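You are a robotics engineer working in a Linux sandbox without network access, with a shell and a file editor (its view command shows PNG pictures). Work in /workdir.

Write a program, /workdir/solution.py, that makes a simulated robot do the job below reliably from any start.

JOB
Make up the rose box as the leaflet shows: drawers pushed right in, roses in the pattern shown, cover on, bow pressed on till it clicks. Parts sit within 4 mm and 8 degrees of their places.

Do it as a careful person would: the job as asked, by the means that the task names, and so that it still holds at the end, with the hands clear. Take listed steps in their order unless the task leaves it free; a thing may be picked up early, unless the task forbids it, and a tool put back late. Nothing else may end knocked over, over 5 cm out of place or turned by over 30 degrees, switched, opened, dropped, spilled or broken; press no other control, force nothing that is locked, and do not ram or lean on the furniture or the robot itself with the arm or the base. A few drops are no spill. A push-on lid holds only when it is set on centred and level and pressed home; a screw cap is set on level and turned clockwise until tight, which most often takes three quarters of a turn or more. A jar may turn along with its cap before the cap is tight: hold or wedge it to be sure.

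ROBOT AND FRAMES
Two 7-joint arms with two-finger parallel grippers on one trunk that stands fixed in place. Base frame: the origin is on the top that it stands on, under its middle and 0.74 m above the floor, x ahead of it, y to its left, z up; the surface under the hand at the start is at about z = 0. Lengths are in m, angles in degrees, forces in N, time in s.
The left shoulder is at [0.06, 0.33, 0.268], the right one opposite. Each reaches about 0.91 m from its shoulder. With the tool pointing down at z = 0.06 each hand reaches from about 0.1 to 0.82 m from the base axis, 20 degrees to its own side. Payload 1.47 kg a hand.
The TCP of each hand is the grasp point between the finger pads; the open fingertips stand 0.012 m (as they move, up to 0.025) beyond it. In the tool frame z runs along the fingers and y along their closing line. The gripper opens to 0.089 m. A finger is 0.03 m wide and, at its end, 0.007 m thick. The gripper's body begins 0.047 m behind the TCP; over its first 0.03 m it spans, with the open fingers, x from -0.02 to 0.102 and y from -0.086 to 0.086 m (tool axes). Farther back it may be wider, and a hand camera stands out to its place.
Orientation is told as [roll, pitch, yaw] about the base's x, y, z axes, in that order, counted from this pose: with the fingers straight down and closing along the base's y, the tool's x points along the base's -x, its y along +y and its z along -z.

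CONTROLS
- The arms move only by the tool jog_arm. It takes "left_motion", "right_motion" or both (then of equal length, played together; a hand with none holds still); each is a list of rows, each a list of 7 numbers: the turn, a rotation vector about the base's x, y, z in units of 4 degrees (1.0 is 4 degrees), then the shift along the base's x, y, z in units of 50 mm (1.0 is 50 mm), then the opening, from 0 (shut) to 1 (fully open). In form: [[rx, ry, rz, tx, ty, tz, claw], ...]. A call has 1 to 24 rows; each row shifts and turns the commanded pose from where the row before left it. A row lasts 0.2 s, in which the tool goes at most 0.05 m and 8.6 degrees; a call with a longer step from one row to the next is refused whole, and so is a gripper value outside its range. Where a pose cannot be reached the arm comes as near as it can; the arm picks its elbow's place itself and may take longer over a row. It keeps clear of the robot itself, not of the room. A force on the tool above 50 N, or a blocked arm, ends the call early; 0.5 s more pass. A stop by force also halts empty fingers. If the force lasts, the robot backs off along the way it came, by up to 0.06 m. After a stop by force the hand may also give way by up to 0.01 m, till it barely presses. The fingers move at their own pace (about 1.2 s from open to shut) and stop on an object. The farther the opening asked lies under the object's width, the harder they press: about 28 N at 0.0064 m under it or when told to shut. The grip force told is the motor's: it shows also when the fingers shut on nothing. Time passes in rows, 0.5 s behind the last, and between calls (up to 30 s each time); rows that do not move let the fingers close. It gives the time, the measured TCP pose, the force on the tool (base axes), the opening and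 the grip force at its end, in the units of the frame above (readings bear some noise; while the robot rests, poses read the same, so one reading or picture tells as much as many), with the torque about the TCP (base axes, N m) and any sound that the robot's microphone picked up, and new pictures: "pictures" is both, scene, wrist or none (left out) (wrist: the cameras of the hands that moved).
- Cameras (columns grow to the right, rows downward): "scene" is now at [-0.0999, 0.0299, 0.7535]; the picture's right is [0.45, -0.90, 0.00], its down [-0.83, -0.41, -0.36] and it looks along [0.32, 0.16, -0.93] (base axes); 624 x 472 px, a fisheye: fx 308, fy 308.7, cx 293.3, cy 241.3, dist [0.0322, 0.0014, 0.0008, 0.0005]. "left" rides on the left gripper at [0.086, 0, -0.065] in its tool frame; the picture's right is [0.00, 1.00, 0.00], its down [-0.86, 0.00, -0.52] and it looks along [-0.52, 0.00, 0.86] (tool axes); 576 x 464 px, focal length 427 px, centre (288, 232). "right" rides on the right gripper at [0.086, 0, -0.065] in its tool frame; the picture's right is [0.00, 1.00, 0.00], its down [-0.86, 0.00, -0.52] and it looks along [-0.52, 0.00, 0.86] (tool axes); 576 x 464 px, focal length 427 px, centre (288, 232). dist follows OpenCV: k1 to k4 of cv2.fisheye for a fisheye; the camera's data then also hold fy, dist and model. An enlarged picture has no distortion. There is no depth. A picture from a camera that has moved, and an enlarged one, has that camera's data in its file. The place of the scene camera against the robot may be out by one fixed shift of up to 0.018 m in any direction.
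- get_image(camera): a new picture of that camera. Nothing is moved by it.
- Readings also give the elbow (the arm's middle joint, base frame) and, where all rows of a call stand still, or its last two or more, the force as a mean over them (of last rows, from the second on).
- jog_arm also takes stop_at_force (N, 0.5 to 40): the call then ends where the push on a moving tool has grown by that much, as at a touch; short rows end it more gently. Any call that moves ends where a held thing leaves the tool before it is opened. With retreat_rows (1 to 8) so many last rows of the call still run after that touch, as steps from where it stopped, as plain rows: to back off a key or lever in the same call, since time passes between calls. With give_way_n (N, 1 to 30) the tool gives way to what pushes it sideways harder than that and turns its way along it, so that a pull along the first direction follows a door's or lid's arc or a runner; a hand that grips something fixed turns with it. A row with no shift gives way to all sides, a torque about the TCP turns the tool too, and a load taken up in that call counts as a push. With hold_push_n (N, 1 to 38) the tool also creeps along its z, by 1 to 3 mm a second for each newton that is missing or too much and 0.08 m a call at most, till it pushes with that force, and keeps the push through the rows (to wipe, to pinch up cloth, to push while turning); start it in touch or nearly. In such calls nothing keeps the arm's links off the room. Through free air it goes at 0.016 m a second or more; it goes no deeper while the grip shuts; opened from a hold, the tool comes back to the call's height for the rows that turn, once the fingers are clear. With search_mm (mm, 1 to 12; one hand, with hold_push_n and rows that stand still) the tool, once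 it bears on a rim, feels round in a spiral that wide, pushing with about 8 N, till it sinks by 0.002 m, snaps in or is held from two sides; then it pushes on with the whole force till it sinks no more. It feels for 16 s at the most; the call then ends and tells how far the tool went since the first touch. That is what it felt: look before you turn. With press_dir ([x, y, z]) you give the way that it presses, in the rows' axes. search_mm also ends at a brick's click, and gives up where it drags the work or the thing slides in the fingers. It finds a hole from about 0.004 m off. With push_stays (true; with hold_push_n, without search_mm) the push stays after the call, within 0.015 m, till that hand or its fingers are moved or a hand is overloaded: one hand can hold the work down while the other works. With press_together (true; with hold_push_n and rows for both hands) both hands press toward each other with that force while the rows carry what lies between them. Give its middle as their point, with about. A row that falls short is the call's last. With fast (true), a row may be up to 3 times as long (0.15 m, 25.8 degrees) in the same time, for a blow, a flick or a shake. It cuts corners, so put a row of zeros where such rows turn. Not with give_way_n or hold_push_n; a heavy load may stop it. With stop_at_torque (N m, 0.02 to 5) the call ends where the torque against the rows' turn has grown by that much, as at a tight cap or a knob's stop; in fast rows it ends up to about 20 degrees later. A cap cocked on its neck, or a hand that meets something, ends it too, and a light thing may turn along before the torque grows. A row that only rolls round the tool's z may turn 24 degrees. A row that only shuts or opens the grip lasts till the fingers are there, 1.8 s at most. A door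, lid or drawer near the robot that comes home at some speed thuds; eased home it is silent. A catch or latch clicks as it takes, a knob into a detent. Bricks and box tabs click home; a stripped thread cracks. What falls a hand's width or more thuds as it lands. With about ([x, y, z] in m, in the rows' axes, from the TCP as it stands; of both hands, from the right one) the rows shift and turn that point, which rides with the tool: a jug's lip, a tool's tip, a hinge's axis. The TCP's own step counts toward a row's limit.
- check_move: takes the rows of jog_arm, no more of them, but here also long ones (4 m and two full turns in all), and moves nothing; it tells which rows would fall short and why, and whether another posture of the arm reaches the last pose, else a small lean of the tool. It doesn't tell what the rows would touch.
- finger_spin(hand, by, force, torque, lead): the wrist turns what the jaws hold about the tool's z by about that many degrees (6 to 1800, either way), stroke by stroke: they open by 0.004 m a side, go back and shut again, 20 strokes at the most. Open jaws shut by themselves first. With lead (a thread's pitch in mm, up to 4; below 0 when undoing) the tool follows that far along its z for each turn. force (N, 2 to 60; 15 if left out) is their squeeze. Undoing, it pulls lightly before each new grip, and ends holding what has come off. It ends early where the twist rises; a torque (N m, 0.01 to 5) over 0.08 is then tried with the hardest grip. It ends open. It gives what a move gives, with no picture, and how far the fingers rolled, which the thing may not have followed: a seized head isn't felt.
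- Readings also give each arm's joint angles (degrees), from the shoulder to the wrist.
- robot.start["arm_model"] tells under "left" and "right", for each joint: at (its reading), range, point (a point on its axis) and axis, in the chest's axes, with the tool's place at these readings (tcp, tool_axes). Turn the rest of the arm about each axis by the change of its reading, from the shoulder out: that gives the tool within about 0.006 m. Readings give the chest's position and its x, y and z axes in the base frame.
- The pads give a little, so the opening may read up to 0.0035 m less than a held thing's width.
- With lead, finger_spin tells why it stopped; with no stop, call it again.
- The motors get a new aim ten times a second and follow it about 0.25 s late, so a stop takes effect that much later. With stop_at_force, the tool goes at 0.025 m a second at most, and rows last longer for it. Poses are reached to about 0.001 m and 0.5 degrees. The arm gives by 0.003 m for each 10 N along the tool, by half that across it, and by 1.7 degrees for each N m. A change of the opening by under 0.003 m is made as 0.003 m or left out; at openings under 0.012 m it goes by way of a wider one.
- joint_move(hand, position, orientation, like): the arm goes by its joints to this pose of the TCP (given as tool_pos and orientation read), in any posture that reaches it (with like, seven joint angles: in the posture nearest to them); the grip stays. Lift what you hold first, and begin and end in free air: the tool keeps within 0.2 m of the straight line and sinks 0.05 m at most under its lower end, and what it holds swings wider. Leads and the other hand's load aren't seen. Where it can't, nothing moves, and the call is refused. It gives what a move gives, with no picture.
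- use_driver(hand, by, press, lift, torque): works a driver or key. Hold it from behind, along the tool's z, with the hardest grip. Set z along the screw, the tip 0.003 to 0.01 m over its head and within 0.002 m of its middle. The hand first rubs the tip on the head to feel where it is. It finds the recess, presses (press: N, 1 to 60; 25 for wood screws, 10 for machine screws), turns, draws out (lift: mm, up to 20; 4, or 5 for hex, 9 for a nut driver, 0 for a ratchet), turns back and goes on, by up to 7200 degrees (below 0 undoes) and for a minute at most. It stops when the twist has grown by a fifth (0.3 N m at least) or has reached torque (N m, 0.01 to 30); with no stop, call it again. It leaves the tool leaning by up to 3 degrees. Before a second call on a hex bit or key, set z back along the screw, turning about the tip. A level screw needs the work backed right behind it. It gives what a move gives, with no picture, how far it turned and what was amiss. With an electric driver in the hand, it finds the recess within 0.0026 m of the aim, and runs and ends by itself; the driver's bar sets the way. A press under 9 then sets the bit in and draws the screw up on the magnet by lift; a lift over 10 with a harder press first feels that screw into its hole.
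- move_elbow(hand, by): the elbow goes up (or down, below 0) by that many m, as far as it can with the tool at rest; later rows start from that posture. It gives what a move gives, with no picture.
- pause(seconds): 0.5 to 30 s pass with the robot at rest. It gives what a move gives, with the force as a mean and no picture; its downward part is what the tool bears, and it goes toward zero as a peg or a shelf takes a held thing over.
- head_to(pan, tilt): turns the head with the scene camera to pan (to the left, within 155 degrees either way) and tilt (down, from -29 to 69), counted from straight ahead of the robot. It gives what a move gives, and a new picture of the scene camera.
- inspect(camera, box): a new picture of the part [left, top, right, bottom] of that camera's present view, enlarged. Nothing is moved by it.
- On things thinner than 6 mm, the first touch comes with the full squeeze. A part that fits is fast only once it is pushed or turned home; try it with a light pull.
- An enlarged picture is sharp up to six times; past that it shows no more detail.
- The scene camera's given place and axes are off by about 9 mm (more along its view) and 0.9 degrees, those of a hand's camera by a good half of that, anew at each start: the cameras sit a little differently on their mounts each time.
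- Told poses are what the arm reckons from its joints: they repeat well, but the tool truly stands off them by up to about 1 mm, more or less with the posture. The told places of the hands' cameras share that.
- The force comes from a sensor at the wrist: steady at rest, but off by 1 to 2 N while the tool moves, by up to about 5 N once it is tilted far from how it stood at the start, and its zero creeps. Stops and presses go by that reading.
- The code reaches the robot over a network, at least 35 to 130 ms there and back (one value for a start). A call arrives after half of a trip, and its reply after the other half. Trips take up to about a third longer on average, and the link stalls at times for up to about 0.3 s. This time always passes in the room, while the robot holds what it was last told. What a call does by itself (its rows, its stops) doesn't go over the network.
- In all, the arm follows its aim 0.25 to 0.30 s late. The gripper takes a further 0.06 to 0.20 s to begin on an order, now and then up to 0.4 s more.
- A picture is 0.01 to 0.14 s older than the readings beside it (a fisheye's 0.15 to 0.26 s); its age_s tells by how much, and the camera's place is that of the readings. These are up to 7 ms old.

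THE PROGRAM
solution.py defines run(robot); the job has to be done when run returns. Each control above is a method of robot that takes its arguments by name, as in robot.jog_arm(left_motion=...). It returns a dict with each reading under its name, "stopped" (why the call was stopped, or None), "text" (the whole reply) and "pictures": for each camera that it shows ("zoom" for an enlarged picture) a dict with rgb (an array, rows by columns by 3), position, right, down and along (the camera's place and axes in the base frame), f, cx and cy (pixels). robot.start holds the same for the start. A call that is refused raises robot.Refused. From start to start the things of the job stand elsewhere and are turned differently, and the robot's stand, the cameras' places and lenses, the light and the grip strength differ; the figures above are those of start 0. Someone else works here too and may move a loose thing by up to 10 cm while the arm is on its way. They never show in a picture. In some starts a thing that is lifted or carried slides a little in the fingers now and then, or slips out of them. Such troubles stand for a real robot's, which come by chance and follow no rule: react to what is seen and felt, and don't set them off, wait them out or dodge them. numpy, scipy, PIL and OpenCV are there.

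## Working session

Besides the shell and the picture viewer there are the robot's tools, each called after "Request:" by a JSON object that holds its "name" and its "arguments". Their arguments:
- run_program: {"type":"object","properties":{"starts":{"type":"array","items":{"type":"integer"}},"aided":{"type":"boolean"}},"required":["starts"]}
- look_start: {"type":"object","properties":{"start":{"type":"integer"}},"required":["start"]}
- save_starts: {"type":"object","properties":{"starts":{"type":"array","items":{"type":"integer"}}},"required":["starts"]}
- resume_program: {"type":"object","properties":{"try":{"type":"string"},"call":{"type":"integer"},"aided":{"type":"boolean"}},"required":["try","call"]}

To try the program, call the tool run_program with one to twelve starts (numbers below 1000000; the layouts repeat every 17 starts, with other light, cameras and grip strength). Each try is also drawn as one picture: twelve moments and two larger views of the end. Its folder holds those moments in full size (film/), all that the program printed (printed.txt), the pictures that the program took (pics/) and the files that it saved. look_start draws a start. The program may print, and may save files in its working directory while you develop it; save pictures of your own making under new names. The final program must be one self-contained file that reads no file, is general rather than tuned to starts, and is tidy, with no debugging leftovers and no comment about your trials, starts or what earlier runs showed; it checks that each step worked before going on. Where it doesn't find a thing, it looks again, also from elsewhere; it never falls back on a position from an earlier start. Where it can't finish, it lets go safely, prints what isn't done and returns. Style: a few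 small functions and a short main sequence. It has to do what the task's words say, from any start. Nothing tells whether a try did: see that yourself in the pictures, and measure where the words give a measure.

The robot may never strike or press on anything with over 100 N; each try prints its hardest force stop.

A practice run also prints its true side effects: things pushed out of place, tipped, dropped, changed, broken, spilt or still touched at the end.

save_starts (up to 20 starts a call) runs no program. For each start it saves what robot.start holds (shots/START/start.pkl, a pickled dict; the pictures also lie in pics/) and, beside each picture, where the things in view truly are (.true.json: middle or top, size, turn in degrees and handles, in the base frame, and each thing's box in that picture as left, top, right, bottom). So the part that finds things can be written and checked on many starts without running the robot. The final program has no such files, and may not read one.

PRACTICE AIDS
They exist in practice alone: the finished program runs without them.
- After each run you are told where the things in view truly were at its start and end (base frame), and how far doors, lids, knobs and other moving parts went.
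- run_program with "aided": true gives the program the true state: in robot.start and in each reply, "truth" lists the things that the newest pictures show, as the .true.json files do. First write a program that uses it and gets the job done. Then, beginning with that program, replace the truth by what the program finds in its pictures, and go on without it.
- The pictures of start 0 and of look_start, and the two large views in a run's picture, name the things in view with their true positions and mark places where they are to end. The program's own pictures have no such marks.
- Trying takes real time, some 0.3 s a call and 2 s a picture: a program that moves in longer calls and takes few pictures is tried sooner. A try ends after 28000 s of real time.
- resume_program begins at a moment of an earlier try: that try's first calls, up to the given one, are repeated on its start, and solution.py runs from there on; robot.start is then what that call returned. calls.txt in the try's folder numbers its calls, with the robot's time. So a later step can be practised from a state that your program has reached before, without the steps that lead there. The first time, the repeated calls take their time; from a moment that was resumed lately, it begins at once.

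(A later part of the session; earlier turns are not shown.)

```bash
cd /workdir && cat src/30_survey* src/90_main*
```

```text
# ---------------------------------------------------------------- looking over the table

class Bench:
    """The robot with its two arms and its scene camera, and what it knows of the table."""

    def __init__(self, robot):
        self.robot, self.table, self.camera = robot, Table(), Camera()
        readings = dict(robot.start)
        self.arms = [Arm(side, robot, readings, self.table) for side in ("right", "left")]
        self.arms[0].other, self.arms[1].other = self.arms[::-1]
        self.calibrated = False

    free_arms = property(lambda self: [arm for arm in self.arms if not arm.held])
    filled = property(lambda self: self.table.box.filled if self.table.box else set())

    def rest(self):
        for arm in sorted(self.arms, key=lambda arm: arm.pos[2]):
            arm.choose_home()
            arm.rest()

    def scene(self):
        """The table from above, joined from three enlarged pictures of the scene camera."""
        picture = self.robot.head_to(pan=10, tilt=58)["pictures"]["scene"]
        view, tiles = View(Camera(), picture), []
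        for y in (-0.28, 0.14, 0.58):
            ray = unit([0.36, y, 0] - view.eye) @ view.axes
            middle = view.centre + view.focal * np.arccos(ray[2]) * unit(ray[:2])
            box = np.r_[(middle - 145).clip(0), np.minimum(middle + 145, np.subtract(picture["rgb"].shape[1::-1], 1))]
            tiles.append(self.robot.inspect(camera="scene", box=box.astype(int).tolist())["pictures"]["zoom"])
        view = View(self.camera, flatten(tiles))
        hide_robot(view, self.arms)
        return view


def side_looks(arms, box, side):
    """Moves that show the box's top and its front (side 1) or its back (side -1)."""
    yaws = box.yaw + 90 * side + np.array([0, 15, -15, 30, -30])
    return look_moves(arms, box.place([0, -0.03 * side, 0.05]), 0.27, (52, 45), yaws)


def learn_box(bench):
    """Calibrates both hands' cameras on the holes of the box, and finds on which side its slots are."""
    table, evidence = bench.table, 0.0
    for arm in bench.arms:
        sightings = []
        for side in (0, 1, -1, 2):
            box = table.box
            if side in (1, -1):
                view = look(side_looks([arm], box, side))
            elif len(sightings) < 3:
                yaws = heading(arm.axes[:, 0]) + np.arange(-120, 121, 30) if side else range(0, 360, 30)
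                view = look(look_moves([arm], box.place([0, 0, FOAM_Z]), 0.25, (59, 50) if side else (88, 72), yaws))
            else:
                break
            box = view and refine([view], box, 0.12)
            holes = find_holes(view, box) if box else {}
            if len(holes) >= 6:
                sightings.append((view, list(holes), view.pixels(np.array(list(holes.values())))))
                box = table.update(table.box, calibrate(arm.camera, sightings, box))
            if box and box.score > 0.25:
                evidence += slot_evidence(view, box) - slot_evidence(view, box.turned(180))
    if evidence == 0:
        raise Trouble("the box and its slots are not to be seen")
    table.update(table.box, table.box.turned(0 if evidence > 0 else 180))
    bench.calibrated = True


def locate_leaflet(table, scene):
    leaflet = refine([scene], find(scene, Thing("leaflet", MIDDLE), 0.6, [0])[0], 0.04)
    table.things = [thing for thing in table.things if thing.kind != "leaflet"] + [refine([scene], leaflet)]


def locate_box(bench, scene):
    """Finds the box, and moves the scene camera's view to where the hands' cameras see it."""
    table = bench.table
    box = replace(table.box or Thing("box", MIDDLE), pos=MIDDLE)
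    table.things = [refine([scene], find(scene, box, 0.6, range(-90, 90, 3))[0])]
    rough = table.box
    locate_leaflet(table, scene)
    if not bench.calibrated:
        table.find_walls(scene, 0.075)
        table.map_clutter([scene], keep=False)
        bench.rest()
        learn_box(bench)
    else:
        look_at_box(table, bench.arms, 0.28)
    scene.camera.mount[3:6] += (table.box.pos - rough.pos) @ scene.told_axes
    locate_leaflet(table, scene)


def track_box(table, view):
    """Follows the box in a hand's picture; gives it, with the holes that show empty."""
    box = view and refine([view], table.box, 0.12)
    if not box or box.score < 0.15:
        raise Trouble("the box is not where it was")
    holes = find_holes(view, box)
    return table.update(table.box, fit_to_holes(box, holes) if holes else box), holes


def rose_near(view, goal):
    """How the rose at one of the box's seats stands or lies in a picture."""
    return search([view], rose_poses(goal.kind, goal.pos, FOAM_Z), 0.02, 0.0015)[0]


def look_at_box(table, arms, distance=0.25):
    """Follows the box from above, and strikes off the roses that are not in their holes after all."""
    view = look(look_moves(arms, table.box.place([0, 0, FOAM_Z]), distance))
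    box, holes = track_box(table, view)
    for seat in box.filled.intersection(range(len(HOLES))) if COVER not in box.filled else ():
        rose = rose_near(view, box.seat(seat))
        if seat in holes or rose.tilt > 1 and rose.score > 0.5:
            _say('STRUCK OFF', seat, seat in holes, round(rose.score, 2), loud=True)
            box.filled.remove(seat)
    return box


def sweep(bench, views, most):
    """Adds hands' pictures of those parts of the table that none of the views shows."""
    table = bench.table
    grid = table.grid + 0.03 * UP
    unseen = (clearance(np.insert(grid, 3, 0.015, -1), table.solids()) > 0) & (abs(grid[..., 0] - 0.28) < 0.3)
    unseen &= np.min([norm(grid[..., :2] - shoulder[:2]) for shoulder in SHOULDER.values()], axis=0) < 0.7
    unseen &= norm(grid - table.box.pos) < 0.62
    for view in views:
        unseen &= view.sample("seen", grid) < 0.5
    for _ in range(most):
        patches = ndimage.binary_opening(unseen, np.ones((7, 7)))
        if not patches.any():
            return
        spot = grid[patches][ndimage.gaussian_filter(patches * 1.0, 14)[patches].argmax()]
        view = look(move for distance in (0.38, 0.3) for move in look_moves(bench.arms, spot, distance, (80, 65)))
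        unseen &= norm(grid - spot) > 0.06
        if view:
            views.append(view)
            unseen &= ndimage.minimum_filter(view.sample("seen", grid), 5) < 0.5


def guesses_in(view, kind, table):
    """Where things of a kind may be in a view of the table."""
    middle = at_height(view.onto(view.eye + view.axes[:, 2], 0), 0) if view.picture["along"][2] > -1 else MIDDLE
    reach = 0.62 if middle is MIDDLE else 0.3
    if kind in COLOURS:
        on_top = search([view], rose_poses(kind, table.box.pos, FOAM_Z), 0.11, 0.003, 4)
        on_table = search([view], rose_poses(kind, middle, 0, 30), reach, 0.003, 7)
        return [rose for rose in on_top if rose.score > 0.5] + on_table
    if kind == "cover":
        pegs = search([view], [Thing("peg", middle)], reach, 0.002, 3)
        return [find(view, Thing(kind, at_height(peg.pos, 0)), 0.012, range(-90, 90, 2))[0] for peg in pegs]
    yaws = {"drawer": range(-180, 180, 10), "rack": range(-90, 90, 4), "bow": [0]}[kind]
    on_top = find(view, table.box.seat(BOW), 0.08, yaws) if kind == "bow" and COVER in table.box.filled else []
    return on_top + find(view, Thing(kind, middle), reach, yaws, 3)


def sight(table, views, thing):
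    """A thing as some close views show it, or None if it isn't there."""
    if thing.is_rose:
        seen = refine_rose(views, thing, table.floor)
    elif thing.kind == "cover":
        peg = refine(views, Thing("peg", thing.pos))  # unless a lamp's glare hides it
        seen = refine(views, thing) if peg.score < 0.6 else refine(views, replace(thing, pos=peg.pos), 0.003)
    else:
        seen = refine(views, thing)
    return seen if seen.score > LEAST_SCORE[thing.kind] else None


def examine(bench, views, guess):
    """Checks a guess in hands' pictures from close by, taken now if need be; gives it back if none can be had."""
    middle = guess.pos if guess.is_rose else guess.pos + 0.03 * UP
    radius, distance = {"cover": (0.07, 0.3), "rack": (0.07, 0.32)}.get(guess.kind, (0.035, 0.25))
    close = [view for view in views if norm(view.eye - middle) < distance + 0.09 and view.shows(middle, radius)
             and unit(view.eye - middle)[2] > 0.78]
    for needed in range(1, 3 if guess.is_rose and bench.table.floor(middle) != RACK_Z else 2):
        if len(close) < needed:
            yaws = heading(close[0].eye - middle) + np.arange(-90, 91, 30) if close else range(0, 360, 30)
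            view = look(look_moves(bench.arms, middle, distance, (62, 72) if close else (88, 72, 59, 45), yaws))
            close += [view] * bool(view)
            views += [view] * bool(view)
        if not close:
            return guess
        close.sort(key=lambda view: norm(view.eye - middle))
        sure = needed > 1 and guess.score > 0.7  # something may stand in the way of the second picture
        guess = sight(bench.table, close[:needed], guess) or (guess if sure else None)
        if not guess:
            return None
    return guess


def gather(bench, views, kind, count, earlier, last_try):
    """Puts up to so many things of a kind on the table's list, trying the likeliest places first.

    A new guess that can't be looked at from close by counts only at the last try, when there is no better one.
    """
    def add(thing):
        if thing and thing.score >= LEAST_SCORE[thing.kind] and len(table.all(kind)) < count and is_new(table, thing):
            table.things.append(thing)

    table, tried, unchecked = bench.table, [], []
    guesses = [guess for view in views for guess in guesses_in(view, kind, table)]
    earlier = [replace(thing, score=LEAST_SCORE[kind]) for thing in earlier if thing.kind == kind]
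    for guess in sorted(guesses + earlier, key=lambda guess: -guess.score):
        if len(table.all(kind)) >= count or len(tried) >= count + 3 or guess.score < 0.7 * LEAST_SCORE[kind]:
            break
        if is_new(table, guess) and all(norm(guess.pos - place) > 0.03 for place in tried):
            thing = examine(bench, views, guess)
            if thing is guess and guess not in earlier:
                unchecked.append(guess)
            else:
                tried.append(guess.pos)
                add(thing)
    for guess in unchecked * last_try:
        add(guess)


def is_new(table, thing):
    """Whether a thing could be at its place, given what is already known to be on the table."""
    kinds = COLOURS if thing.is_rose else [thing.kind]
    known = [other for other in table.things + table.box.contents() if other.kind in kinds]
    if any(norm((other.pos - thing.pos)[:2]) < 0.03 for other in known):
        return False
    leaflet = table.all("leaflet")[0].local(thing.pos)
    behind = leaflet[0] > 0.025 and abs(leaflet[1]) < 0.2
    stray = thing.kind == "rack" and norm(thing.pos - table.box.pos) > 0.55
    return not (behind or stray) and clearance(np.r_[thing.pos, 0], STAND + table.walls) > 0 and thing.pos[0] > -0.05


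def wanted(bench):
    """How many things of each kind should be loose on the table."""
    counts = Counter(["rack"] + [SEATS[number][0] for number in bench.table.box.open_seats(range(len(SEATS)))])
    counts.subtract(arm.held.kind for arm in bench.arms if arm.held)
    return {kind: counts[kind] for kind in ("rack", "cover", "drawer", "bow", "purple", "red", "white")}


def survey(bench):
    """Finds everything anew: first from above, then with the hands' cameras."""
    table, earlier, first = bench.table, bench.table.things, not bench.table.known.any()
    bench.rest()
    scene = bench.scene()
    locate_box(bench, scene)
    views, more = [scene], []
    sweep(bench, views, 4 * first)
    for thorough in (False, True):
        for kind, count in wanted(bench).items():
            if thorough and len(table.all(kind)) < count and not more:
                more = views[1:]
                sweep(bench, more, 10)
                views = [scene] + more
            if len(table.all(kind)) < count:
                table.map_clutter([scene], keep=False)
                gather(bench, views, kind, count, earlier, thorough)
    align(scene, [thing for thing in table.things if thing.kind != "leaflet"])
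    locate_leaflet(table, scene)
    if first:
        table.find_walls(scene, 0.04)
    table.map_clutter(views)


# ---------------------------------------------------------------- the job

def fit(arm, seats):
    """Fits the part that an arm holds into one of the seats; tells if the arm could get there."""
    for seat in seats_for(arm.held, seats):
        move = begin(seat_moves(arm, arm.held, seat))
        if move:
            FITTERS[arm.held.kind](arm, seat, move.poses[-1][1])
            return True
    return False


def fetch(bench, seats):
    """Takes a part for one of the seats, the most awkward first, or else moves one to a better place."""
    table = bench.table
    parts = [thing for thing in table.things if seats_for(thing, seats)]
    loose = [part for part in parts if table.floor(part.pos) != RACK_Z]
    awkward = [part for part in loose if part.tilt > 10
               and all(other.tilt > 10 or norm(other.pos - part.pos) > 0.14 for other in loose)]
    parts.sort(key=lambda part: norm(part.pos - table.box.pos))
    parts.sort(key=lambda part: (part not in awkward, part not in loose, part.tilt > 10))
    if not parts:
        raise Trouble(f"no {NAMES[SEATS[seats[0]][0]]} is to be seen")
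    for part in parts:
        plan = good_plan(plans(bench.free_arms, part, seats_for(part, seats), seat_moves))
        if plan and plan.cost > 7 and set_aside(bench, part, worst=plan.cost + 0.5):
            return
        if plan:
            _say('plan', _err(part), plan.arm.side, plan.goal, round(plan.cost, 1), round(lean(plan.held.axes * -1)))
            if part.kind in ("drawer", "cover"):
                look_at_box(table, [plan.arm])
            if part.kind == "cover" and table.box.open_seats(range(COVER)):
                raise Trouble("a rose has left its hole")
            if take(plan) and not fit(plan.arm, [plan.goal]):
                unload(plan.arm)
            return
    if len(bench.free_arms) == 1:
        unload(bench.free_arms[0].other)
    elif not any(best_seat_move(bench.arms, seat, parts) for seat in seats):
        raise Trouble("a seat in the box is out of reach")
    elif not any(set_aside(bench, part) for part in parts):
        work_free(bench, parts[0])


def complete(bench, seats):
    """Fills the seats of one stage."""
    for _ in range(2 * len(bench.table.box.open_seats(seats)) + 4):
        for seat in list(bench.table.box.ajar):
            push_drawer(bench.table, bench.free_arms, seat)
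        empty = bench.table.box.open_seats(seats)
        if not empty:
            return
        holding = [arm for arm in bench.arms if arm.held]
        if not any(fit(arm, empty) for arm in holding):
            for arm in holding:
                if seats_for(arm.held, empty) or not bench.table.reserved:
                    unload(arm)
            fetch(bench, empty)
    raise Trouble("a part does not go to its seat")


def assemble(bench):
    if not bench.free_arms:
        unload(min(bench.arms, key=lambda arm: (arm.held.kind == "cover", arm.held.is_rose)))
    survey(bench)
    if lanes(bench.table.box):
        make_room(bench)
    complete(bench, STAGES["drawers"])
    restore_room(bench)
    for seats in STAGES.values():
        complete(bench, seats)


def back_off(bench):
    for arm in bench.arms:
        arm.rise(0.2)
        if not arm.held:
            arm.set_gap(FULL_GAP)


def empty_hands(bench):
    back_off(bench)
    for arm in bench.arms:
        if arm.held:
            unload(arm)


def let_go(bench):
    """Lowers what the hands hold till it touches something, and lets go of it there."""
    for arm in bench.arms:
        if arm.held:
            arm.feel(at_height(arm.pos, 0.02))
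            arm.release(GRIPS[arm.held.kind].wide)


def leave(bench):
    """Puts down what the hands still hold, and takes them out of the way."""
    for step in (empty_hands, empty_hands, let_go, back_off, Bench.rest):
        try:
            step(bench)
        except (Trouble, bench.robot.Refused) as trouble:
            print(f"While leaving: {trouble}.")


def run(robot):
    bench, setbacks = Bench(robot), Counter()
    while len(bench.filled) < len(SEATS) and setbacks[len(bench.filled)] < 12:
        try:
            back_off(bench)
            assemble(bench)
        except (Trouble, robot.Refused) as trouble:
            print(f"Looking again: {trouble}.")
            setbacks[len(bench.filled)] += 1
            bench.table.failed += [bench.table.move] if bench.table.move else []
    leave(bench)
    undone = [name for name, seats in STAGES.items() if not bench.filled.issuperset(seats)]
    print(f"Not done: {', '.join(undone)}." if undone else "The rose box is made up.")
```

```bash
cd /workdir && cat src/15_camera* src/17_table*
```

```text
# ---------------------------------------------------------------- pictures

def ramp(value, none, full):
    return ((value - none) / (full - none)).clip(0, 1)


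def texture(light):
    """How much fine detail there is round each pixel."""
    level = np.log(light + 0.04)
    detail = cv2.GaussianBlur(abs(level - cv2.GaussianBlur(level, (0, 0), 2)), (0, 0), 1.5)
    return cv2.erode(cv2.dilate(detail, np.ones((3, 3))), np.ones((9, 9)))


def lines(image):
    """The narrow bright parts of an image, strongest along their middle."""
    return cv2.GaussianBlur(cv2.morphologyEx(image, cv2.MORPH_TOPHAT, np.ones((27, 27))), (0, 0), 4)


# How much a pixel looks like something, from its log red/green (a), log blue/green (b) and lightness.
CHANNELS = {
    "light": lambda a, b, light: light,
    "red": lambda a, b, light: ramp(a - abs(b), 0.35, 0.6),
    "purple": lambda a, b, light: ramp(b, 0.2, 0.4) * ramp(a, 0, 0.1) * ramp(light, 0.6, 0.45),
    "white": lambda a, b, light: (ramp(np.hypot(a, 0.7 * b), 0.26, 0.17) * (0.6 + 0.4 * ramp(light, 0.85, 0.6))
                                  * ramp(light, 0.05, 0.09) * ramp(texture(light), 0.006, 0.014)
                                  * ramp(-a - 0.5 * b, 0.15, 0.07)),
    "green": lambda a, b, light: ramp(-a - b, 0.45, 0.65) * ramp(-a, 0.1, 0.2),
    "foam": lambda a, b, light: ramp(-a - 0.5 * b, 0.05, 0.17) * ramp(light, 0.8, 0.6),
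    "yellow": lambda a, b, light: ramp(-b - a, 0.17, 0.33) * ramp(-b, 0.28, 0.42) * ramp(a, -0.1, 0),
    "pink": lambda a, b, light: ramp(a, 0.12, 0.22) * ramp(b, 0, 0.08) * ramp(a - b, 0, 0.08) * ramp(light, 0.2, 0.3),
    "lilac": lambda a, b, light: ramp(b - a, 0, 0.08) * ramp(b, 0.1, 0.2) * ramp(light, 0.2, 0.3) * ramp(a, 0, 0.05),
    "peg": lambda a, b, light: ramp(abs(a - 0.44), 0.2, 0.1) * ramp(abs(b - 0.15), 0.15, 0.08) * ramp(light, 0.3, 0.4),
    "copper": lambda a, b, light: ramp(a - b, 0, 0.4),
    "rim": lambda a, b, light: lines(ramp(a - b, 0, 0.4)),
    "brown": lambda a, b, light: ramp(a - b, 0.3, 0.45) * ramp(-b, 0.12, 0.22),
    "wall": lambda a, b, light: ramp(a - b, 0.1, 0.22),
    "cream": lambda a, b, light: ramp(light, 0.35, 0.8),
    "dim": lambda a, b, light: ramp(light, 0.72, 0.45),
    "ink": lambda a, b, light: ramp(light, 0.8, 0.55),
    "other": lambda a, b, light: np.maximum(ramp(texture(light), 0.01, 0.03), ramp(light, 0.45, 0.35)),
}


def square(middle, count, step):
    """A level grid of points round the middle: rows go along x, columns along y."""
    offsets = np.arange(-count, count + 1) * step
    return middle + np.stack(np.broadcast_arrays(offsets[:, None], offsets[None], 0.0), -1)


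class Camera:
    """A camera with what has been learnt of it: how it sits on its mount, and its colour cast."""

    def __init__(self):
        self.mount = np.zeros(7)  # turn (radians) and shift in its own axes, share of focal length
        self.casts = []

    def white(self, rgb):
        """The table's colour in a picture: the bright part of it, with the cast of the first pictures."""
        pixels = rgb[::6, ::6].reshape(-1, 3)
        low, high = np.percentile(pixels[:, 1], [72, 94])
        bright = np.median(pixels[(pixels[:, 1] >= low) & (pixels[:, 1] <= high)], axis=0)
        self.casts.append(bright)
        usual = np.median(self.casts[:9], axis=0)
        return usual * max(bright[1] / usual[1], 0.85)


class View:
    """A picture, and the way between its pixels and the base frame."""

    def __init__(self, camera, picture):
        self.camera, self.picture = camera, picture
        rgb = cv2.GaussianBlur(np.asarray(picture["rgb"], np.float32), (0, 0), 0.8)
        rgb /= camera.white(rgb)
        red, green, blue = np.log(rgb + 0.04).transpose(2, 0, 1)
        self.colour = red - green, blue - green, rgb.mean(2)
        self.channels = {"seen": (np.asarray(picture["rgb"]).max(2) > 0).astype(np.float32)}
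        self.channels["seen"] = cv2.morphologyEx(self.channels["seen"], cv2.MORPH_CLOSE, np.ones((9, 9)))
        self.centre = np.array([picture["cx"], picture["cy"]])
        self.told_axes = np.array([picture["right"], picture["down"], picture["along"]], float).T

    eye = property(lambda self: self.picture["position"] + self.told_axes @ self.camera.mount[3:6])
    axes = property(lambda self: self.told_axes @ Rotation.from_rotvec(self.camera.mount[:3]).as_matrix())
    focal = property(lambda self: self.picture["f"] * (1 + self.camera.mount[6]))

    def pixels(self, points):
        local = (points - self.eye) @ self.axes
        return self.centre + self.focal * local[..., :2] / local[..., 2:].clip(1e-3)

    def onto(self, points, z):
        """Where the points appear on a level plane."""
        return self.eye + (points - self.eye) * (z - self.eye[2]) / (points - self.eye)[..., 2:]

    def channel(self, name):
        if name not in self.channels:
            self.channels[name] = CHANNELS[name](*self.colour).astype(np.float32)
        return self.channels[name]

    def sample(self, name, points):
        """A channel's values at a grid of points."""
        border = cv2.BORDER_CONSTANT if name == "seen" else cv2.BORDER_REPLICATE
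        where = self.pixels(points).clip(-9, 9999).astype(np.float32)
        return cv2.remap(self.channel(name), where, None, cv2.INTER_LINEAR, borderMode=border)

    def outline(self, points):
        return cv2.convexHull(self.pixels(points).clip(-9999, 9999).astype(np.int32))

    def shows(self, point, radius):
        """Whether the picture holds all of a level disc."""
        return self.sample("seen", square(point, 4, radius / 4)).mean() > 0.9

    def hide(self, balls):
        """Marks what lies behind the hull of some balls as not seen."""
        balls = balls[(balls[:, :3] - self.eye) @ self.axes[:, 2] > balls[:, 3]]
        if len(balls):
            rim = turn("Z", np.arange(0, 360, 30))[:, :, 0] @ self.axes.T
            points = balls[:, None, :3] + (1.15 * balls[:, None, 3:] + 0.002) * rim
            cv2.fillConvexPoly(self.channels["seen"], self.outline(points.reshape(-1, 3)), 0)

    def without(self, things, margin):
        """The same view with some things and the arms' columns marked as not seen."""
        view = copy(self)
        view.channels = {**self.channels, "seen": self.channels["seen"].copy()}
        for thing in things:
            view.hide(np.concatenate([solid.corners() for solid in thing.solids()]) + [0, 0, 0, margin])
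        for column in COLUMNS:
            view.hide(column.corners())
        return view


def flatten(pictures, step=0.0015):
    """Joins pictures that were taken from one place into one that looks straight down on the table."""
    grid = square(np.array([0.38, 0.22, 0]), int(0.82 / step), step)
    grid = grid[abs(grid[:, 0, 0] - 0.4) < 0.47]
    rgb, nearest = np.zeros(grid.shape, np.uint8), np.ones(grid.shape[:2])
    for picture in pictures:
        view = View(Camera(), picture)
        pixels = view.pixels(grid).astype(np.float32)
        off = abs(2 * pixels / picture["rgb"].shape[1::-1] - 1).max(-1) + 0.01
        rgb[off < nearest] = cv2.remap(picture["rgb"], pixels, None, cv2.INTER_LINEAR)[off < nearest]
        nearest = np.minimum(nearest, off)
    row, column = (view.eye - grid[0, 0])[:2] / step
    return dict(rgb=rgb, position=view.eye, right=(0, 1, 0), down=(1, 0, 0), along=(0, 0, -1),
                f=view.eye[2] / step, cx=column, cy=row)


# ---------------------------------------------------------------- the table

def wall(way, room):
    return Block((2 + room) * np.array(way), (2, 2, 2))


class Table:
    """What is known of the table: the job's things, the walls, and where anything else stands."""
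    CELL = 0.005

    def __init__(self):
        self.things = []
        self.walls = [wall((1, 0, 0), 0.68), wall((0, 1, 0), LEAST_ROOM), wall((0, -1, 0), 2)]  # until they are seen
        self.struck = []  # places where a hand has met something unseen
        self.reserved = []  # room that has to stay free, as things
        self.box_place = None  # where the box stood before the drawers went in
        self.move, self.failed = None, []  # the move that was begun last, and those that did not work out
        self.grid = square(np.array([0.38, 0.22, 0]), 164, self.CELL)[72:258]
        self.eye = UP  # of the scene camera
        self.known, self.clutter = np.zeros((2, *self.grid.shape[:2]), bool)
        self.to_clutter = self.to_unknown = np.ones(self.known.shape)

    box = property(lambda self: next(iter(self.all("box")), None))

    def all(self, *kinds):
        return [thing for thing in self.things if thing.kind in kinds]

    def update(self, old, new):
        self.things[self.things.index(old)] = new
        return new

    @contextmanager
    def supposing(self, box):
        """Lets plans be made as if the box were another."""
        known = self.box
        yield self.update(known, box)
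        self.update(box, known)

    def solids(self, ignore=()):
        things = [solid for thing in self.things if thing not in ignore for solid in thing.solids()]
        return STAND + self.walls + self.struck + things

    def floor(self, point):
        """The height of what a thing at this place would lie on."""
        tops = [0.0]
        for thing in self.all("box", "rack", "cover"):
            half = BODIES[thing.kind][0][1]
            if (abs(thing.local(point)[:2]) < np.add(half[:2], 0.005)).all():
                tops.append(thing.pos[2] + half[2])
        return max(tops)

    def riders(self):
        """The parts that lie loose on the box."""
        return [thing for thing in self.all(*NAMES) if self.floor(thing.pos) == FOAM_Z]

    def find_walls(self, view, margin):
        """A wall stands where the table's colour gives way to the wall's for good, behind or to a side."""
        view, xs, ys = view.without(self.things, 0.02), self.grid[:, 0, 0], self.grid[0, :, 1]
        behind = np.array([view.sample("wall", self.grid), view.sample("seen", self.grid)])
        left = behind[:, (xs > -0.02) & (xs < 0.72)].transpose(0, 2, 1)
        sides = (behind, xs, (1, 0, 0)), (left, ys, (0, 1, 0)), (left[:, ::-1], -ys[::-1], (0, -1, 0))
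        for i, ((colour, seen), places, way) in enumerate(sides):
            shown = ndimage.minimum_filter1d(seen, 12, axis=0) > 0.9
            rises = ndimage.correlate1d(colour, np.repeat([-1, 1], 6) / 6, axis=0) * shown
            share = ndimage.uniform_filter1d(((colour * seen).sum(1) + 1) / (seen.sum(1) + 1), 5)
            lasts = np.r_[np.minimum.accumulate(share[::-1])[::-1][6:], np.ones(6)] > 0.35
            rise = rises.sum(1) / (shown.sum(1) + 10) * (places > (0.62 if way[0] else 0.42)) * lasts
            if rise.max() > 0.25:
                self.walls[i] = wall(way, max(places[rise.argmax()] - margin, LEAST_ROOM))

    def map_clutter(self, views, keep=True):
        """Notes what the scene view and further ones show besides the job's things, where that is not yet known."""
        known, clutter, self.eye = self.known.copy(), self.clutter.copy(), views[0].eye
        to_walls = clearance(np.insert(self.grid, 3, 0.02, -1), self.walls)
        for view in (view.without(self.things, 0.014) for view in views):
            fresh = (view.sample("seen", self.grid) > 0.99) & ~known
            marks = (view.sample("other", self.grid) > 0.5) & (to_walls > 0)
            marks |= (view.sample("wall", self.grid) < 0.3) & (to_walls < -0.08)
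            clutter |= ndimage.binary_opening(ndimage.binary_closing(marks & fresh, np.ones((3, 3))), np.ones((3, 3)))
            known |= fresh | (to_walls < 0)
        for thing in self.things:
            known |= clearance(np.insert(self.grid + thing.pos[2] * UP, 3, 0.018, -1), thing.solids()) < 0
        unknown = ndimage.binary_opening(~known, np.ones((5, 5))) | (self.grid[..., 0] < -0.03)
        joined = cv2.morphologyEx(np.uint8(clutter), cv2.MORPH_CLOSE, np.ones((19, 9))) > 0
        self.to_clutter = ndimage.distance_transform_edt(~joined) * self.CELL
        self.to_unknown = ndimage.distance_transform_edt(~unknown) * self.CELL
        if keep:
            self.known, self.clutter = known, clutter

    def room(self, balls, distances):
        cells = np.moveaxis((balls[..., :2] - self.grid[0, 0, :2]) / self.CELL, -1, 0)
        return ndimage.map_coordinates(distances, cells, order=1, mode="nearest") - balls[..., 3]

    def clutter_gaps(self, balls):
        """How far balls are from the other things, which may be as tall as the table that they hide lets them be."""
        low, behind = (balls[..., 2] - balls[..., 3]).clip(0, 0.3), balls.copy()
        behind[..., :3] += (balls[..., :3] - self.eye) * (low / (self.eye[2] - low))[..., None]
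        return np.max([self.room(balls, self.to_clutter), self.room(behind, self.to_clutter) - 0.01, low - 0.28], 0)

    def free_room(self, balls, ignore=(), berth=0.0):
        """How much bare table there is round each of some rows of balls; what wasn't seen counts in part.

        The other things are taken to be wider by a berth, as their pale parts don't show against the table.
        """
        solids = self.solids(ignore) + [solid for thing in self.reserved for solid in thing.solids()]
        return np.min([clearance(balls, solids), self.room(balls, self.to_clutter) - berth,
                       (self.room(balls, self.to_unknown) + 0.01).clip(0.005)], axis=(0, -1))

    def can_slide(self, thing, shift):
        """Whether a thing can be pushed along without running into anything."""
        way = placed(thing.balls(), shift * np.linspace(0, 1, 7)[:, None], np.eye(3))
        gaps = clearance(way, self.solids([thing])).min(1)
        return gaps.min() > min(gaps[0], 0.003) - 0.003 and self.free_room(way[-1], [thing]) > -0.002
```

```bash
cd /workdir && cat src/20_arm*
```

```text
# ---------------------------------------------------------------- arms

@dataclass(eq=False)
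class Move:
    """A way to do a step: the arm travels to the first pose and jogs through the others."""
    arm: "Arm"
    poses: list
    cost: float = 0.0
    gap: float = FULL_GAP
    held: Thing = None  # what the hand holds, in its tool axes
    lift: float = 0.0  # by which the arm goes up from the last pose, if it doesn't go back the way it came
    postures: np.ndarray = None


def hand_with(gap, held):
    return np.r_[hand_balls(gap), held.balls()] if held else hand_balls(gap)


def closeness(move, solids):
    """A cost for bringing the hand, and what it holds on the way to the last pose, near to things."""
    hands = [hand_with(move.gap, move.held)] * max(len(move.poses) - 1, 1) + [hand_balls(move.gap)]
    balls = np.concatenate([placed(hand, *pose) for hand, pose in zip(hands, move.poses)])
    gaps = np.min([clearance(balls, solids), clearance(balls, COLUMNS) - 0.014, balls[:, 2] - balls[:, 3] + 0.003], 0)
    cost = 25 * (0.008 - gaps).clip(0).sum() + 300 * (-gaps).clip(0).sum()
    cost += min(5.0, 60 * (0.005 - move.arm.table.clutter_gaps(balls)).clip(0).sum())
    return cost if gaps.min() > -0.003 else np.inf


def likeness(move, other):
    """Whether two moves end in much the same pose of the same arm."""
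    (pos, axes), (other_pos, other_axes) = move.poses[-1], other.poses[-1]
    return move.arm is other.arm and norm(pos - other_pos) < 0.02 and abs(axes - other_axes).max() < 0.4


def ranked(moves, ignore=()):
    """Those of the moves that can be made, the cheapest first in closeness to things and in posture."""
    moves = [move for move in moves if all(norm(pos - SHOULDER[move.arm.side]) < 0.88 for pos, _ in move.poses)]
    solids = moves[0].arm.table.solids(ignore) if moves else []
    for move in moves:
        move.cost += closeness(move, solids) + 0.1 * (1 - move.arm.axes[:, 0] @ move.poses[0][1][:, 0])
        move.cost += 2.5 * sum(likeness(move, failed) for failed in move.arm.table.failed)
    waiting, ready = sorted((move for move in moves if move.cost < WORST_COST), key=lambda move: move.cost), []
    while waiting or ready:
        if waiting and not (ready and ready[0].cost < waiting[0].cost + 0.6):
            move = waiting.pop(0)
            move.cost += move.arm.choose_postures(move, solids)
            ready = sorted(ready + [move] * int(move.cost < WORST_COST), key=lambda move: move.cost)
        else:
            yield ready.pop(0)


def best_move(moves, ignore=()):
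    return next(ranked(moves, ignore), None)


class Arm:
    """One arm with its hand and its camera."""

    def __init__(self, side, robot, readings, table):
        self.side, self.robot, self.readings, self.table = side, robot, readings, table
        self.other = None
        self.asked_gap, self.held = FULL_GAP, None
        self.home, self.resting = None, False
        self.clicked = False  # whether a click was heard in a move of this arm
        self.camera = Camera()

    pos = property(lambda self: np.array(self.readings[self.side + "_tool_pos"]))
    axes = property(lambda self: turn("xyz", *self.readings[self.side + "_orientation"]) @ tool_axes(0))
    joints = property(lambda self: np.array(self.readings[self.side + "_joint angles"]))
    gap = property(lambda self: self.readings[self.side + "_finger_gap"])
    load = property(lambda self: self.held.carried(self.pos, self.axes))
    rest_joints = property(lambda self: self.home.postures[0] if self.home and not self.resting else self.joints)

    def call(self, control, **arguments):
        """Uses a control; tells why it was stopped, if it was."""
        self.readings.update(getattr(self.robot, control)(**arguments))
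        self.resting = False
        self.clicked |= any(sound in self.readings["text"].partition("heard")[2] for sound in ("snap", "click"))
        for arm in (self, self.other):
            if arm.held and arm.gap < arm.asked_gap + 0.0018:
                kind, arm.held = arm.held.kind, None
                raise Trouble(f"the {arm.side} hand has lost hold of the {NAMES[kind]}")
        return self.readings["stopped"]

    def nears_wall(self, pos, axes):
        """Whether the elbow, which the robot places itself in a jog, would drift against a wall."""
        links = arm_balls(self.side, follow(self.side, self.joints, pos, axes))
        gaps = clearance(links[:, 3:], self.table.walls).min(1)
        return gaps.min() < min(gaps[0] - 0.002, 0)

    def jog(self, pos=None, axes=None, step=0.03, rows=1, **options):
        """Goes straight to a pose; tells why it was stopped, if it was."""
        pos, axes = self.pos if pos is None else pos, self.axes if axes is None else axes
        if self.nears_wall(pos, axes):
            raise Trouble(f"the {self.side} elbow would come too near to a wall")
        shift, spin = pos - self.pos, Rotation.from_matrix(axes @ self.axes.T).as_rotvec(degrees=True)
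        count = int(np.ceil(max(rows, norm(shift) / step, norm(spin) / 6)))
        row = [float(v) for v in (*spin / count / 4, *shift / count / 0.05, self.asked_gap / FULL_GAP)]
        for done in range(0, count, 24):
            stopped = self.call("jog_arm", **{self.side + "_motion": [row] * min(24, count - done)}, **options)
            if stopped:
                return stopped
        return None

    def go(self, pos, axes=None, step=0.03):
        """Goes a short way to a pose through free air; by the joints, where the elbow has to be kept off a wall."""
        axes = self.axes if axes is None else axes
        if self.nears_wall(pos, axes):
            choices = inverse(self.side, pos, axes)
            choices = choices[clearance(arm_balls(self.side, choices)[:, 3:], self.table.walls).min(1) > 0]
            if len(choices) and self.swing(choices[norm(choices - self.joints).argmin()], pos, axes):
                return
        for _ in range(2):
            stopped = self.jog(pos, axes, step)
            if norm(self.pos - pos) < 0.004:
                return
            if stopped and "left the tool" not in stopped:
                break
        raise Trouble(f"the {self.side} arm was held up")

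    def feel(self, pos, axes=None, force=3.0, step=0.005, expected=0.008):
        """Goes slowly toward a pose; tells whether it touched something.

        Farther from the pose than a touch is expected, it takes two stops at one place to count as one,
        since the sensor's noise and a swaying load stop it, too.
        """
        for attempt, extra in enumerate((0, 0, 1, 2, 3, 3, 3)):
            before = self.pos
            if not self.jog(pos, axes, step, stop_at_force=force + extra):
                return False
            if "blocked" in self.readings["stopped"]:
                raise Trouble(f"the {self.side} arm was held up")
            if norm(self.pos - pos) < expected or attempt and norm(self.pos - before) < 0.003:
                break
        return True

    def set_gap(self, gap):
        """Asks the fingers for a gap and gives the one that they reach."""
        if abs(gap - self.asked_gap) > 1e-4:
            self.asked_gap = gap
            self.jog()
        return self.gap

    def lowest(self):
        """The height of the fingers' lowest point."""
        balls = placed(hand_balls(self.gap), self.pos, self.axes)
        return (balls[:, 2] - balls[:, 3]).min()

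    def release(self, gap):
        thing, self.held = self.load, None
        self.set_gap(gap)
        return thing

    def hide_in(self, view):
        """Marks the arm and what it holds as not seen."""
        own = view.camera is self.camera
        model = hand_balls(self.gap)
        hand = placed(model, self.pos, self.axes)
        chain = np.r_[arm_balls(self.side, self.joints)[0], hand[[4, 3, 0]]]
        for link in range(3 if own else len(chain) - 1):
            view.hide(chain[link:link + 2])
        for side in (-1, 1):
            view.hide(hand[(side * model[:, 1] > 0) & (model[:, 0] < 0.05) & (model[:, 2] > -0.06)])
        if self.held and not (own and (self.held.is_rose or self.held.kind == "cover")):
            view.hide(self.load.balls() + [0, 0, 0, 0.004])

    def view(self):
        view = View(self.camera, self.robot.get_image(camera=self.side)["pictures"][self.side])
        hide_robot(view, (self, self.other))
        return view

    def balls(self, joints):
        hand = placed(hand_with(self.gap, self.held), *forward(self.side, joints)[2:])
        return np.r_[arm_balls(self.side, joints)[0], hand[0], [[*SHOULDER[self.side], 0.075]]]

    def link_gaps(self, joints, solids, other_joints):
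        """For rows of joint angles: the least room between the links and the room or the robot."""
        links = arm_balls(self.side, joints)
        hand = hand_balls(FULL_GAP)
        hand = placed(hand[hand[:, 3] > 0.014], *forward(self.side, joints)[2:])
        return np.min([clearance(links[:, 3:], solids).min(1), (links[:, 3:, 2] - links[:, 3:, 3]).min(1) - 0.03,
                       ball_gaps(np.concatenate([links, hand], 1), self.other.balls(other_joints)) - 0.038,
                       ball_gaps(hand, links[:, :4]) - 0.008, ball_gaps(links[:, -1:], links[:, :3]) + 0.02,
                       ball_gaps(hand, links[:, 6:8]) - 0.012, clearance(hand, [BEHIND]).min(1),
                       clearance(links[:, 3:], MAST).min(1) - 0.018], axis=0)

    def load_gaps(self, joints, held, other_joints):
        """For rows of joint angles: the least room between a held thing and this upper arm or the other arm."""
        if not held:
            return np.ones(len(joints))
        load = placed(held.balls(), *forward(self.side, joints)[2:])
        return np.minimum(ball_gaps(load, arm_balls(self.side, joints)[:, :4]),
                          ball_gaps(load, self.other.balls(other_joints)))

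    def posture_cost(self, joints, solids, held):
        gaps = np.minimum(self.link_gaps(joints, solids, self.other.rest_joints),
                          self.load_gaps(joints, held, self.other.rest_joints) - 0.008)
        limit = np.minimum(joints - JOINT_RANGE[0], JOINT_RANGE[1] - joints).min(1)
        elbow = forward(self.side, joints)[0]
        return (np.where(gaps < 0, np.inf, 25 * (0.04 - gaps).clip(0)) + 0.12 * (15 - limit).clip(0)
                + 4 * (0.57 - elbow[:, 2]) + 0.004 * abs(joints[:, [2, 4]]).sum(1) + 0.04 * (55 - joints[:, 3]).clip(0)
                + 0.04 * (-45 - joints[:, 1]).clip(0))

    def choose_postures(self, move, solids):
        """Ranks the postures to begin a move in, and gives the cost of the best.

        In a jog the robot picks the posture itself, taken here as the nearest one. Where that one is not clear,
        another can be had at a cost, except on the way to the last pose.
        """
        stops, (pos, axes) = [], move.poses[-1]
        for pose in [(pos + move.lift * UP, axes)] * bool(move.lift) + move.poses[::-1]:
            choices = inverse(self.side, *pose)
            if not len(choices):
                return np.inf
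            stops.insert(0, (choices, self.posture_cost(choices, solids, move.held)))
        first, cost = joints, _ = stops[0]
        for number, (choices, costs) in enumerate(stops[1:] + ([] if move.lift else stops[-2::-1]), 2):
            steps = norm(joints[:, None] - choices[None])
            costs = costs + 0.03 * (steps - 60).clip(0) + 2 * (steps > steps.min(1, keepdims=True))
            picks = (steps + 1000 * (np.isinf(costs) & (number != len(move.poses)))).argmin(1)
            cost, joints = np.maximum(cost, costs[np.arange(len(picks)), picks]), choices[picks]
        cost = cost + 0.001 * abs(first - self.joints).sum(1)
        order = np.argsort(cost)
        move.postures = first[order[cost[order] < cost.min() + 1]][:18:3]
        return cost.min()

    def margins(self, joints):
        """For rows of joint angles: by how much the hand and the links keep more than their distance from things."""
        solids, hand = self.table.solids(), placed(hand_with(self.gap, self.held), *forward(self.side, joints)[2:])
        return np.array([clearance(hand, solids).min(1) - 0.02, self.table.clutter_gaps(hand).min(1) - 0.01,
                         hand[..., 2].min(1) - 0.155, self.link_gaps(joints, solids, self.other.joints) - 0.01,
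                         self.load_gaps(joints, self.held, self.other.joints) - 0.04])

    def way_is_clear(self, start, end):
        """Whether a move by the joints stays near the straight line, and no nearer to things than at its ends."""
        def keeps_distance(joints):
            margins = self.margins(joints)
            return (margins.min(1) > margins[:, [0, -1]].min(1).clip(None, 0) - 0.004).all()

        joints = np.linspace(start, end, 17)
        _, _, pos, axes = forward(self.side, joints)
        off_line = norm(pos[:, None] - np.linspace(pos[0], pos[-1], 17)).min(1).max()
        if off_line > 0.18 or pos[:, 2].min() < pos[[0, -1], 2].min() - 0.04 or not keeps_distance(joints):
            return False
        ups = unit(np.linspace(axes[0, 2], axes[-1, 2], 17))  # with a load, the robot tilts the tool evenly instead
        rocking = norm(axes[:, 2] - ups).max()
        if not self.held or rocking < 0.02:
            return True
        return rocking < 0.25 and keeps_distance([follow(self.side, posture, place, frame @ turning(up, frame[2]))[-1]
                                                  for posture, place, frame, up in zip(joints, pos, axes, ups)])

    def swing(self, joints, pos, axes):
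        """A move by the joints; tells whether the robot made it, and in that posture."""
        orientation = Rotation.from_matrix(axes @ tool_axes(0)).as_euler("xyz", degrees=True)
        try:
            stopped = self.call("joint_move", hand=self.side, position=pos.tolist(),
                                orientation=orientation.tolist(), like=joints.tolist())
        except self.robot.Refused:
            return False
        if stopped:
            if "force" in stopped:
                self.table.struck.append(Block(self.pos - 0.1 * self.axes[:, 2], (0, 0, 0), radius=0.05))
            raise Trouble(f"the {self.side} arm was held up")
        return norm(np.subtract(*forward(self.side, [joints, self.joints])[0])) < 0.04

    def vias(self, goal):
        """Postures that may lead round things: above here and above the goal, high ones, and some in between."""
        vias, ends = [], np.array([self.joints, goal])
        for joints, pos, axes in zip(ends, *forward(self.side, ends)[2:]):
            for frame in [axes] + [tool_axes(heading(-axes[:, 0]))] * bool(self.held):
                above = inverse(self.side, pos + 0.1 * UP, frame)
                vias += list(above[np.argsort(norm(above - joints))[:1]])
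        turns = [heading(pos - SHOULDER[self.side]) * JOINT_SIGN[self.side][0] for pos in forward(self.side, ends)[2]]
        for (lean, bend), base, roll in product(((-15, 110), (5, 75)), (np.mean(turns), *turns, 0), ends[:, 6]):
            vias.append([base, lean, 0, bend, 0, 180 - lean - bend, roll])
        between = np.linspace(*ends, 60) + np.random.default_rng(0).normal([0, -5, 0, -15, 0, 15, 0], 18, (60, 7))
        vias = np.vstack([vias, between[between[:, 1] > min(-45, *ends[:, 1])].clip(*JOINT_RANGE)])
        return vias[(self.margins(vias).T >= self.margins(ends).min(1).clip(None, 0)).all(1)]

    def route(self, goals, barred):
        """The postures along a short and clear way to one of the goals, none of them barred; empty if there is none."""
        nodes = np.vstack([self.joints, goals, self.vias(goals[0])])
        lengths = norm((nodes[:, None] - nodes[None]) * [1, 1, 1, 1, 1, 1, 0.4]) + 40
        ahead = np.r_[0, 3 * np.arange(len(goals)), lengths[len(goals) + 1:, 1:len(goals) + 1].min(1)]
        done = {i for i, node in enumerate(nodes) if i and any(abs(node - posture).max() < 3 for posture in barred)}
        queue, checks = [(0.0, [0])], 0
        while queue and checks < 500:
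            cost, way = heappop(queue)
            last = way[-1]
            if last in done:
                continue
            checks += 1
            if last == 0 or self.way_is_clear(*nodes[way[-2:]]):
                if 0 < last <= len(goals):
                    return list(nodes[way[1:]])
                done.add(last)
                for node in set(range(len(nodes))) - done:
                    heappush(queue, (cost - ahead[last] + lengths[last, node] + ahead[node], way + [node]))
        return []

    def travel(self, move):
        """Takes the arm through free air to the first pose of a move; tells whether it got there."""
        barred = []
        while len(barred) < 4:
            way = self.route(move.postures, barred)
            poses = [[part[0] for part in forward(self.side, via)[2:]] for via in way[:-1]] + move.poses[:1]
            refused = next((joints for joints, pose in zip(way, poses) if not self.swing(joints, *pose)), None)
            if refused is None:
                return bool(way)
            barred.append(refused)
        return False

    def rise(self, height):
        if self.pos[2] < height - 0.002:
            above = at_height(self.pos, height)
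            if self.nears_wall(above, self.axes):
                return self.go(above)
            self.jog(above, step=0.01, stop_at_force=15)

    def choose_home(self):
        """Picks a place to rest: high, to the arm's own side and away from the box."""
        outward = -JOINT_SIGN[self.side][0]
        options = []
        for angle, spin in product(range(-15, 91, 15), (45, 90)):
            pos = at_height(SHOULDER[self.side], 0.41) + turn("Z", outward * angle) @ [0.41, 0, 0]
            near = max(0, 0.6 - norm(pos[:2] - self.table.box.pos[:2])) if self.table.box else 0
            cost = 8 * near + abs(angle - (0 if self.side == "left" else 30)) / 60
            options.append(Move(self, [(pos, tool_axes(outward * (angle + spin)))], cost, self.gap, self.held))
        self.home, self.resting = best_move(options) or self.home, False

    def rest(self):
        if not self.resting and not self.travel(self.home):
            raise Trouble(f"the {self.side} arm finds no way to its rest")
        self.resting = True


def hide_robot(view, arms):
    for arm in arms:
        arm.hide_in(view)
    for solid in MAST:
        view.hide(solid.corners())


def begin(moves, ignore=()):
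    """Takes an arm to the first pose of the best move that it finds a way to; gives that move, or None."""
    for move in islice(ranked(moves, ignore), 4):
        move.arm.other.rest()
        move.arm.table.move = move
        if move.arm.travel(move):
            return move
        move.arm.table.failed.append(move)
    return None


def aimed(axes, target, distance, slant=CAMERA_TILT):
    """The tool's pose in which its camera sees the target, at that slant to the fingers."""
    return target - axes @ (CAMERA_PLACE + distance * turn("Y", -slant)[:, 2]), axes


def look_moves(arms, target, distance, elevations=(88, 72, 59), yaws=range(0, 360, 30)):
    """Moves that point a free hand's camera at a target, clear of the other things and of the row of leaflets."""
    table = arms[0].table
    row = Block(table.all("leaflet")[0].pos + SHEET @ [0.148, 0, 0], (0.152, 2, 0.003), SHEET)
    for elevation, yaw in product(elevations, yaws):
        pose = aimed(tool_axes(yaw, elevation - 90 + CAMERA_TILT), target, distance)
        hand = placed(hand_balls(FULL_GAP), *pose)
        if clearance(hand, [row]).min() > 0.025 and table.clutter_gaps(hand).min() > 0:
            yield from (Move(arm, [pose], 0.03 * abs(elevation - elevations[0]) + 0.3 * arm.resting)
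                        for arm in arms if not arm.held)


def look(moves):
    """The picture from the best of some moves, or None if none can be made."""
    move = begin(moves)
    if move:
        move.arm.set_gap(FULL_GAP)
    return move and move.arm.view()
```

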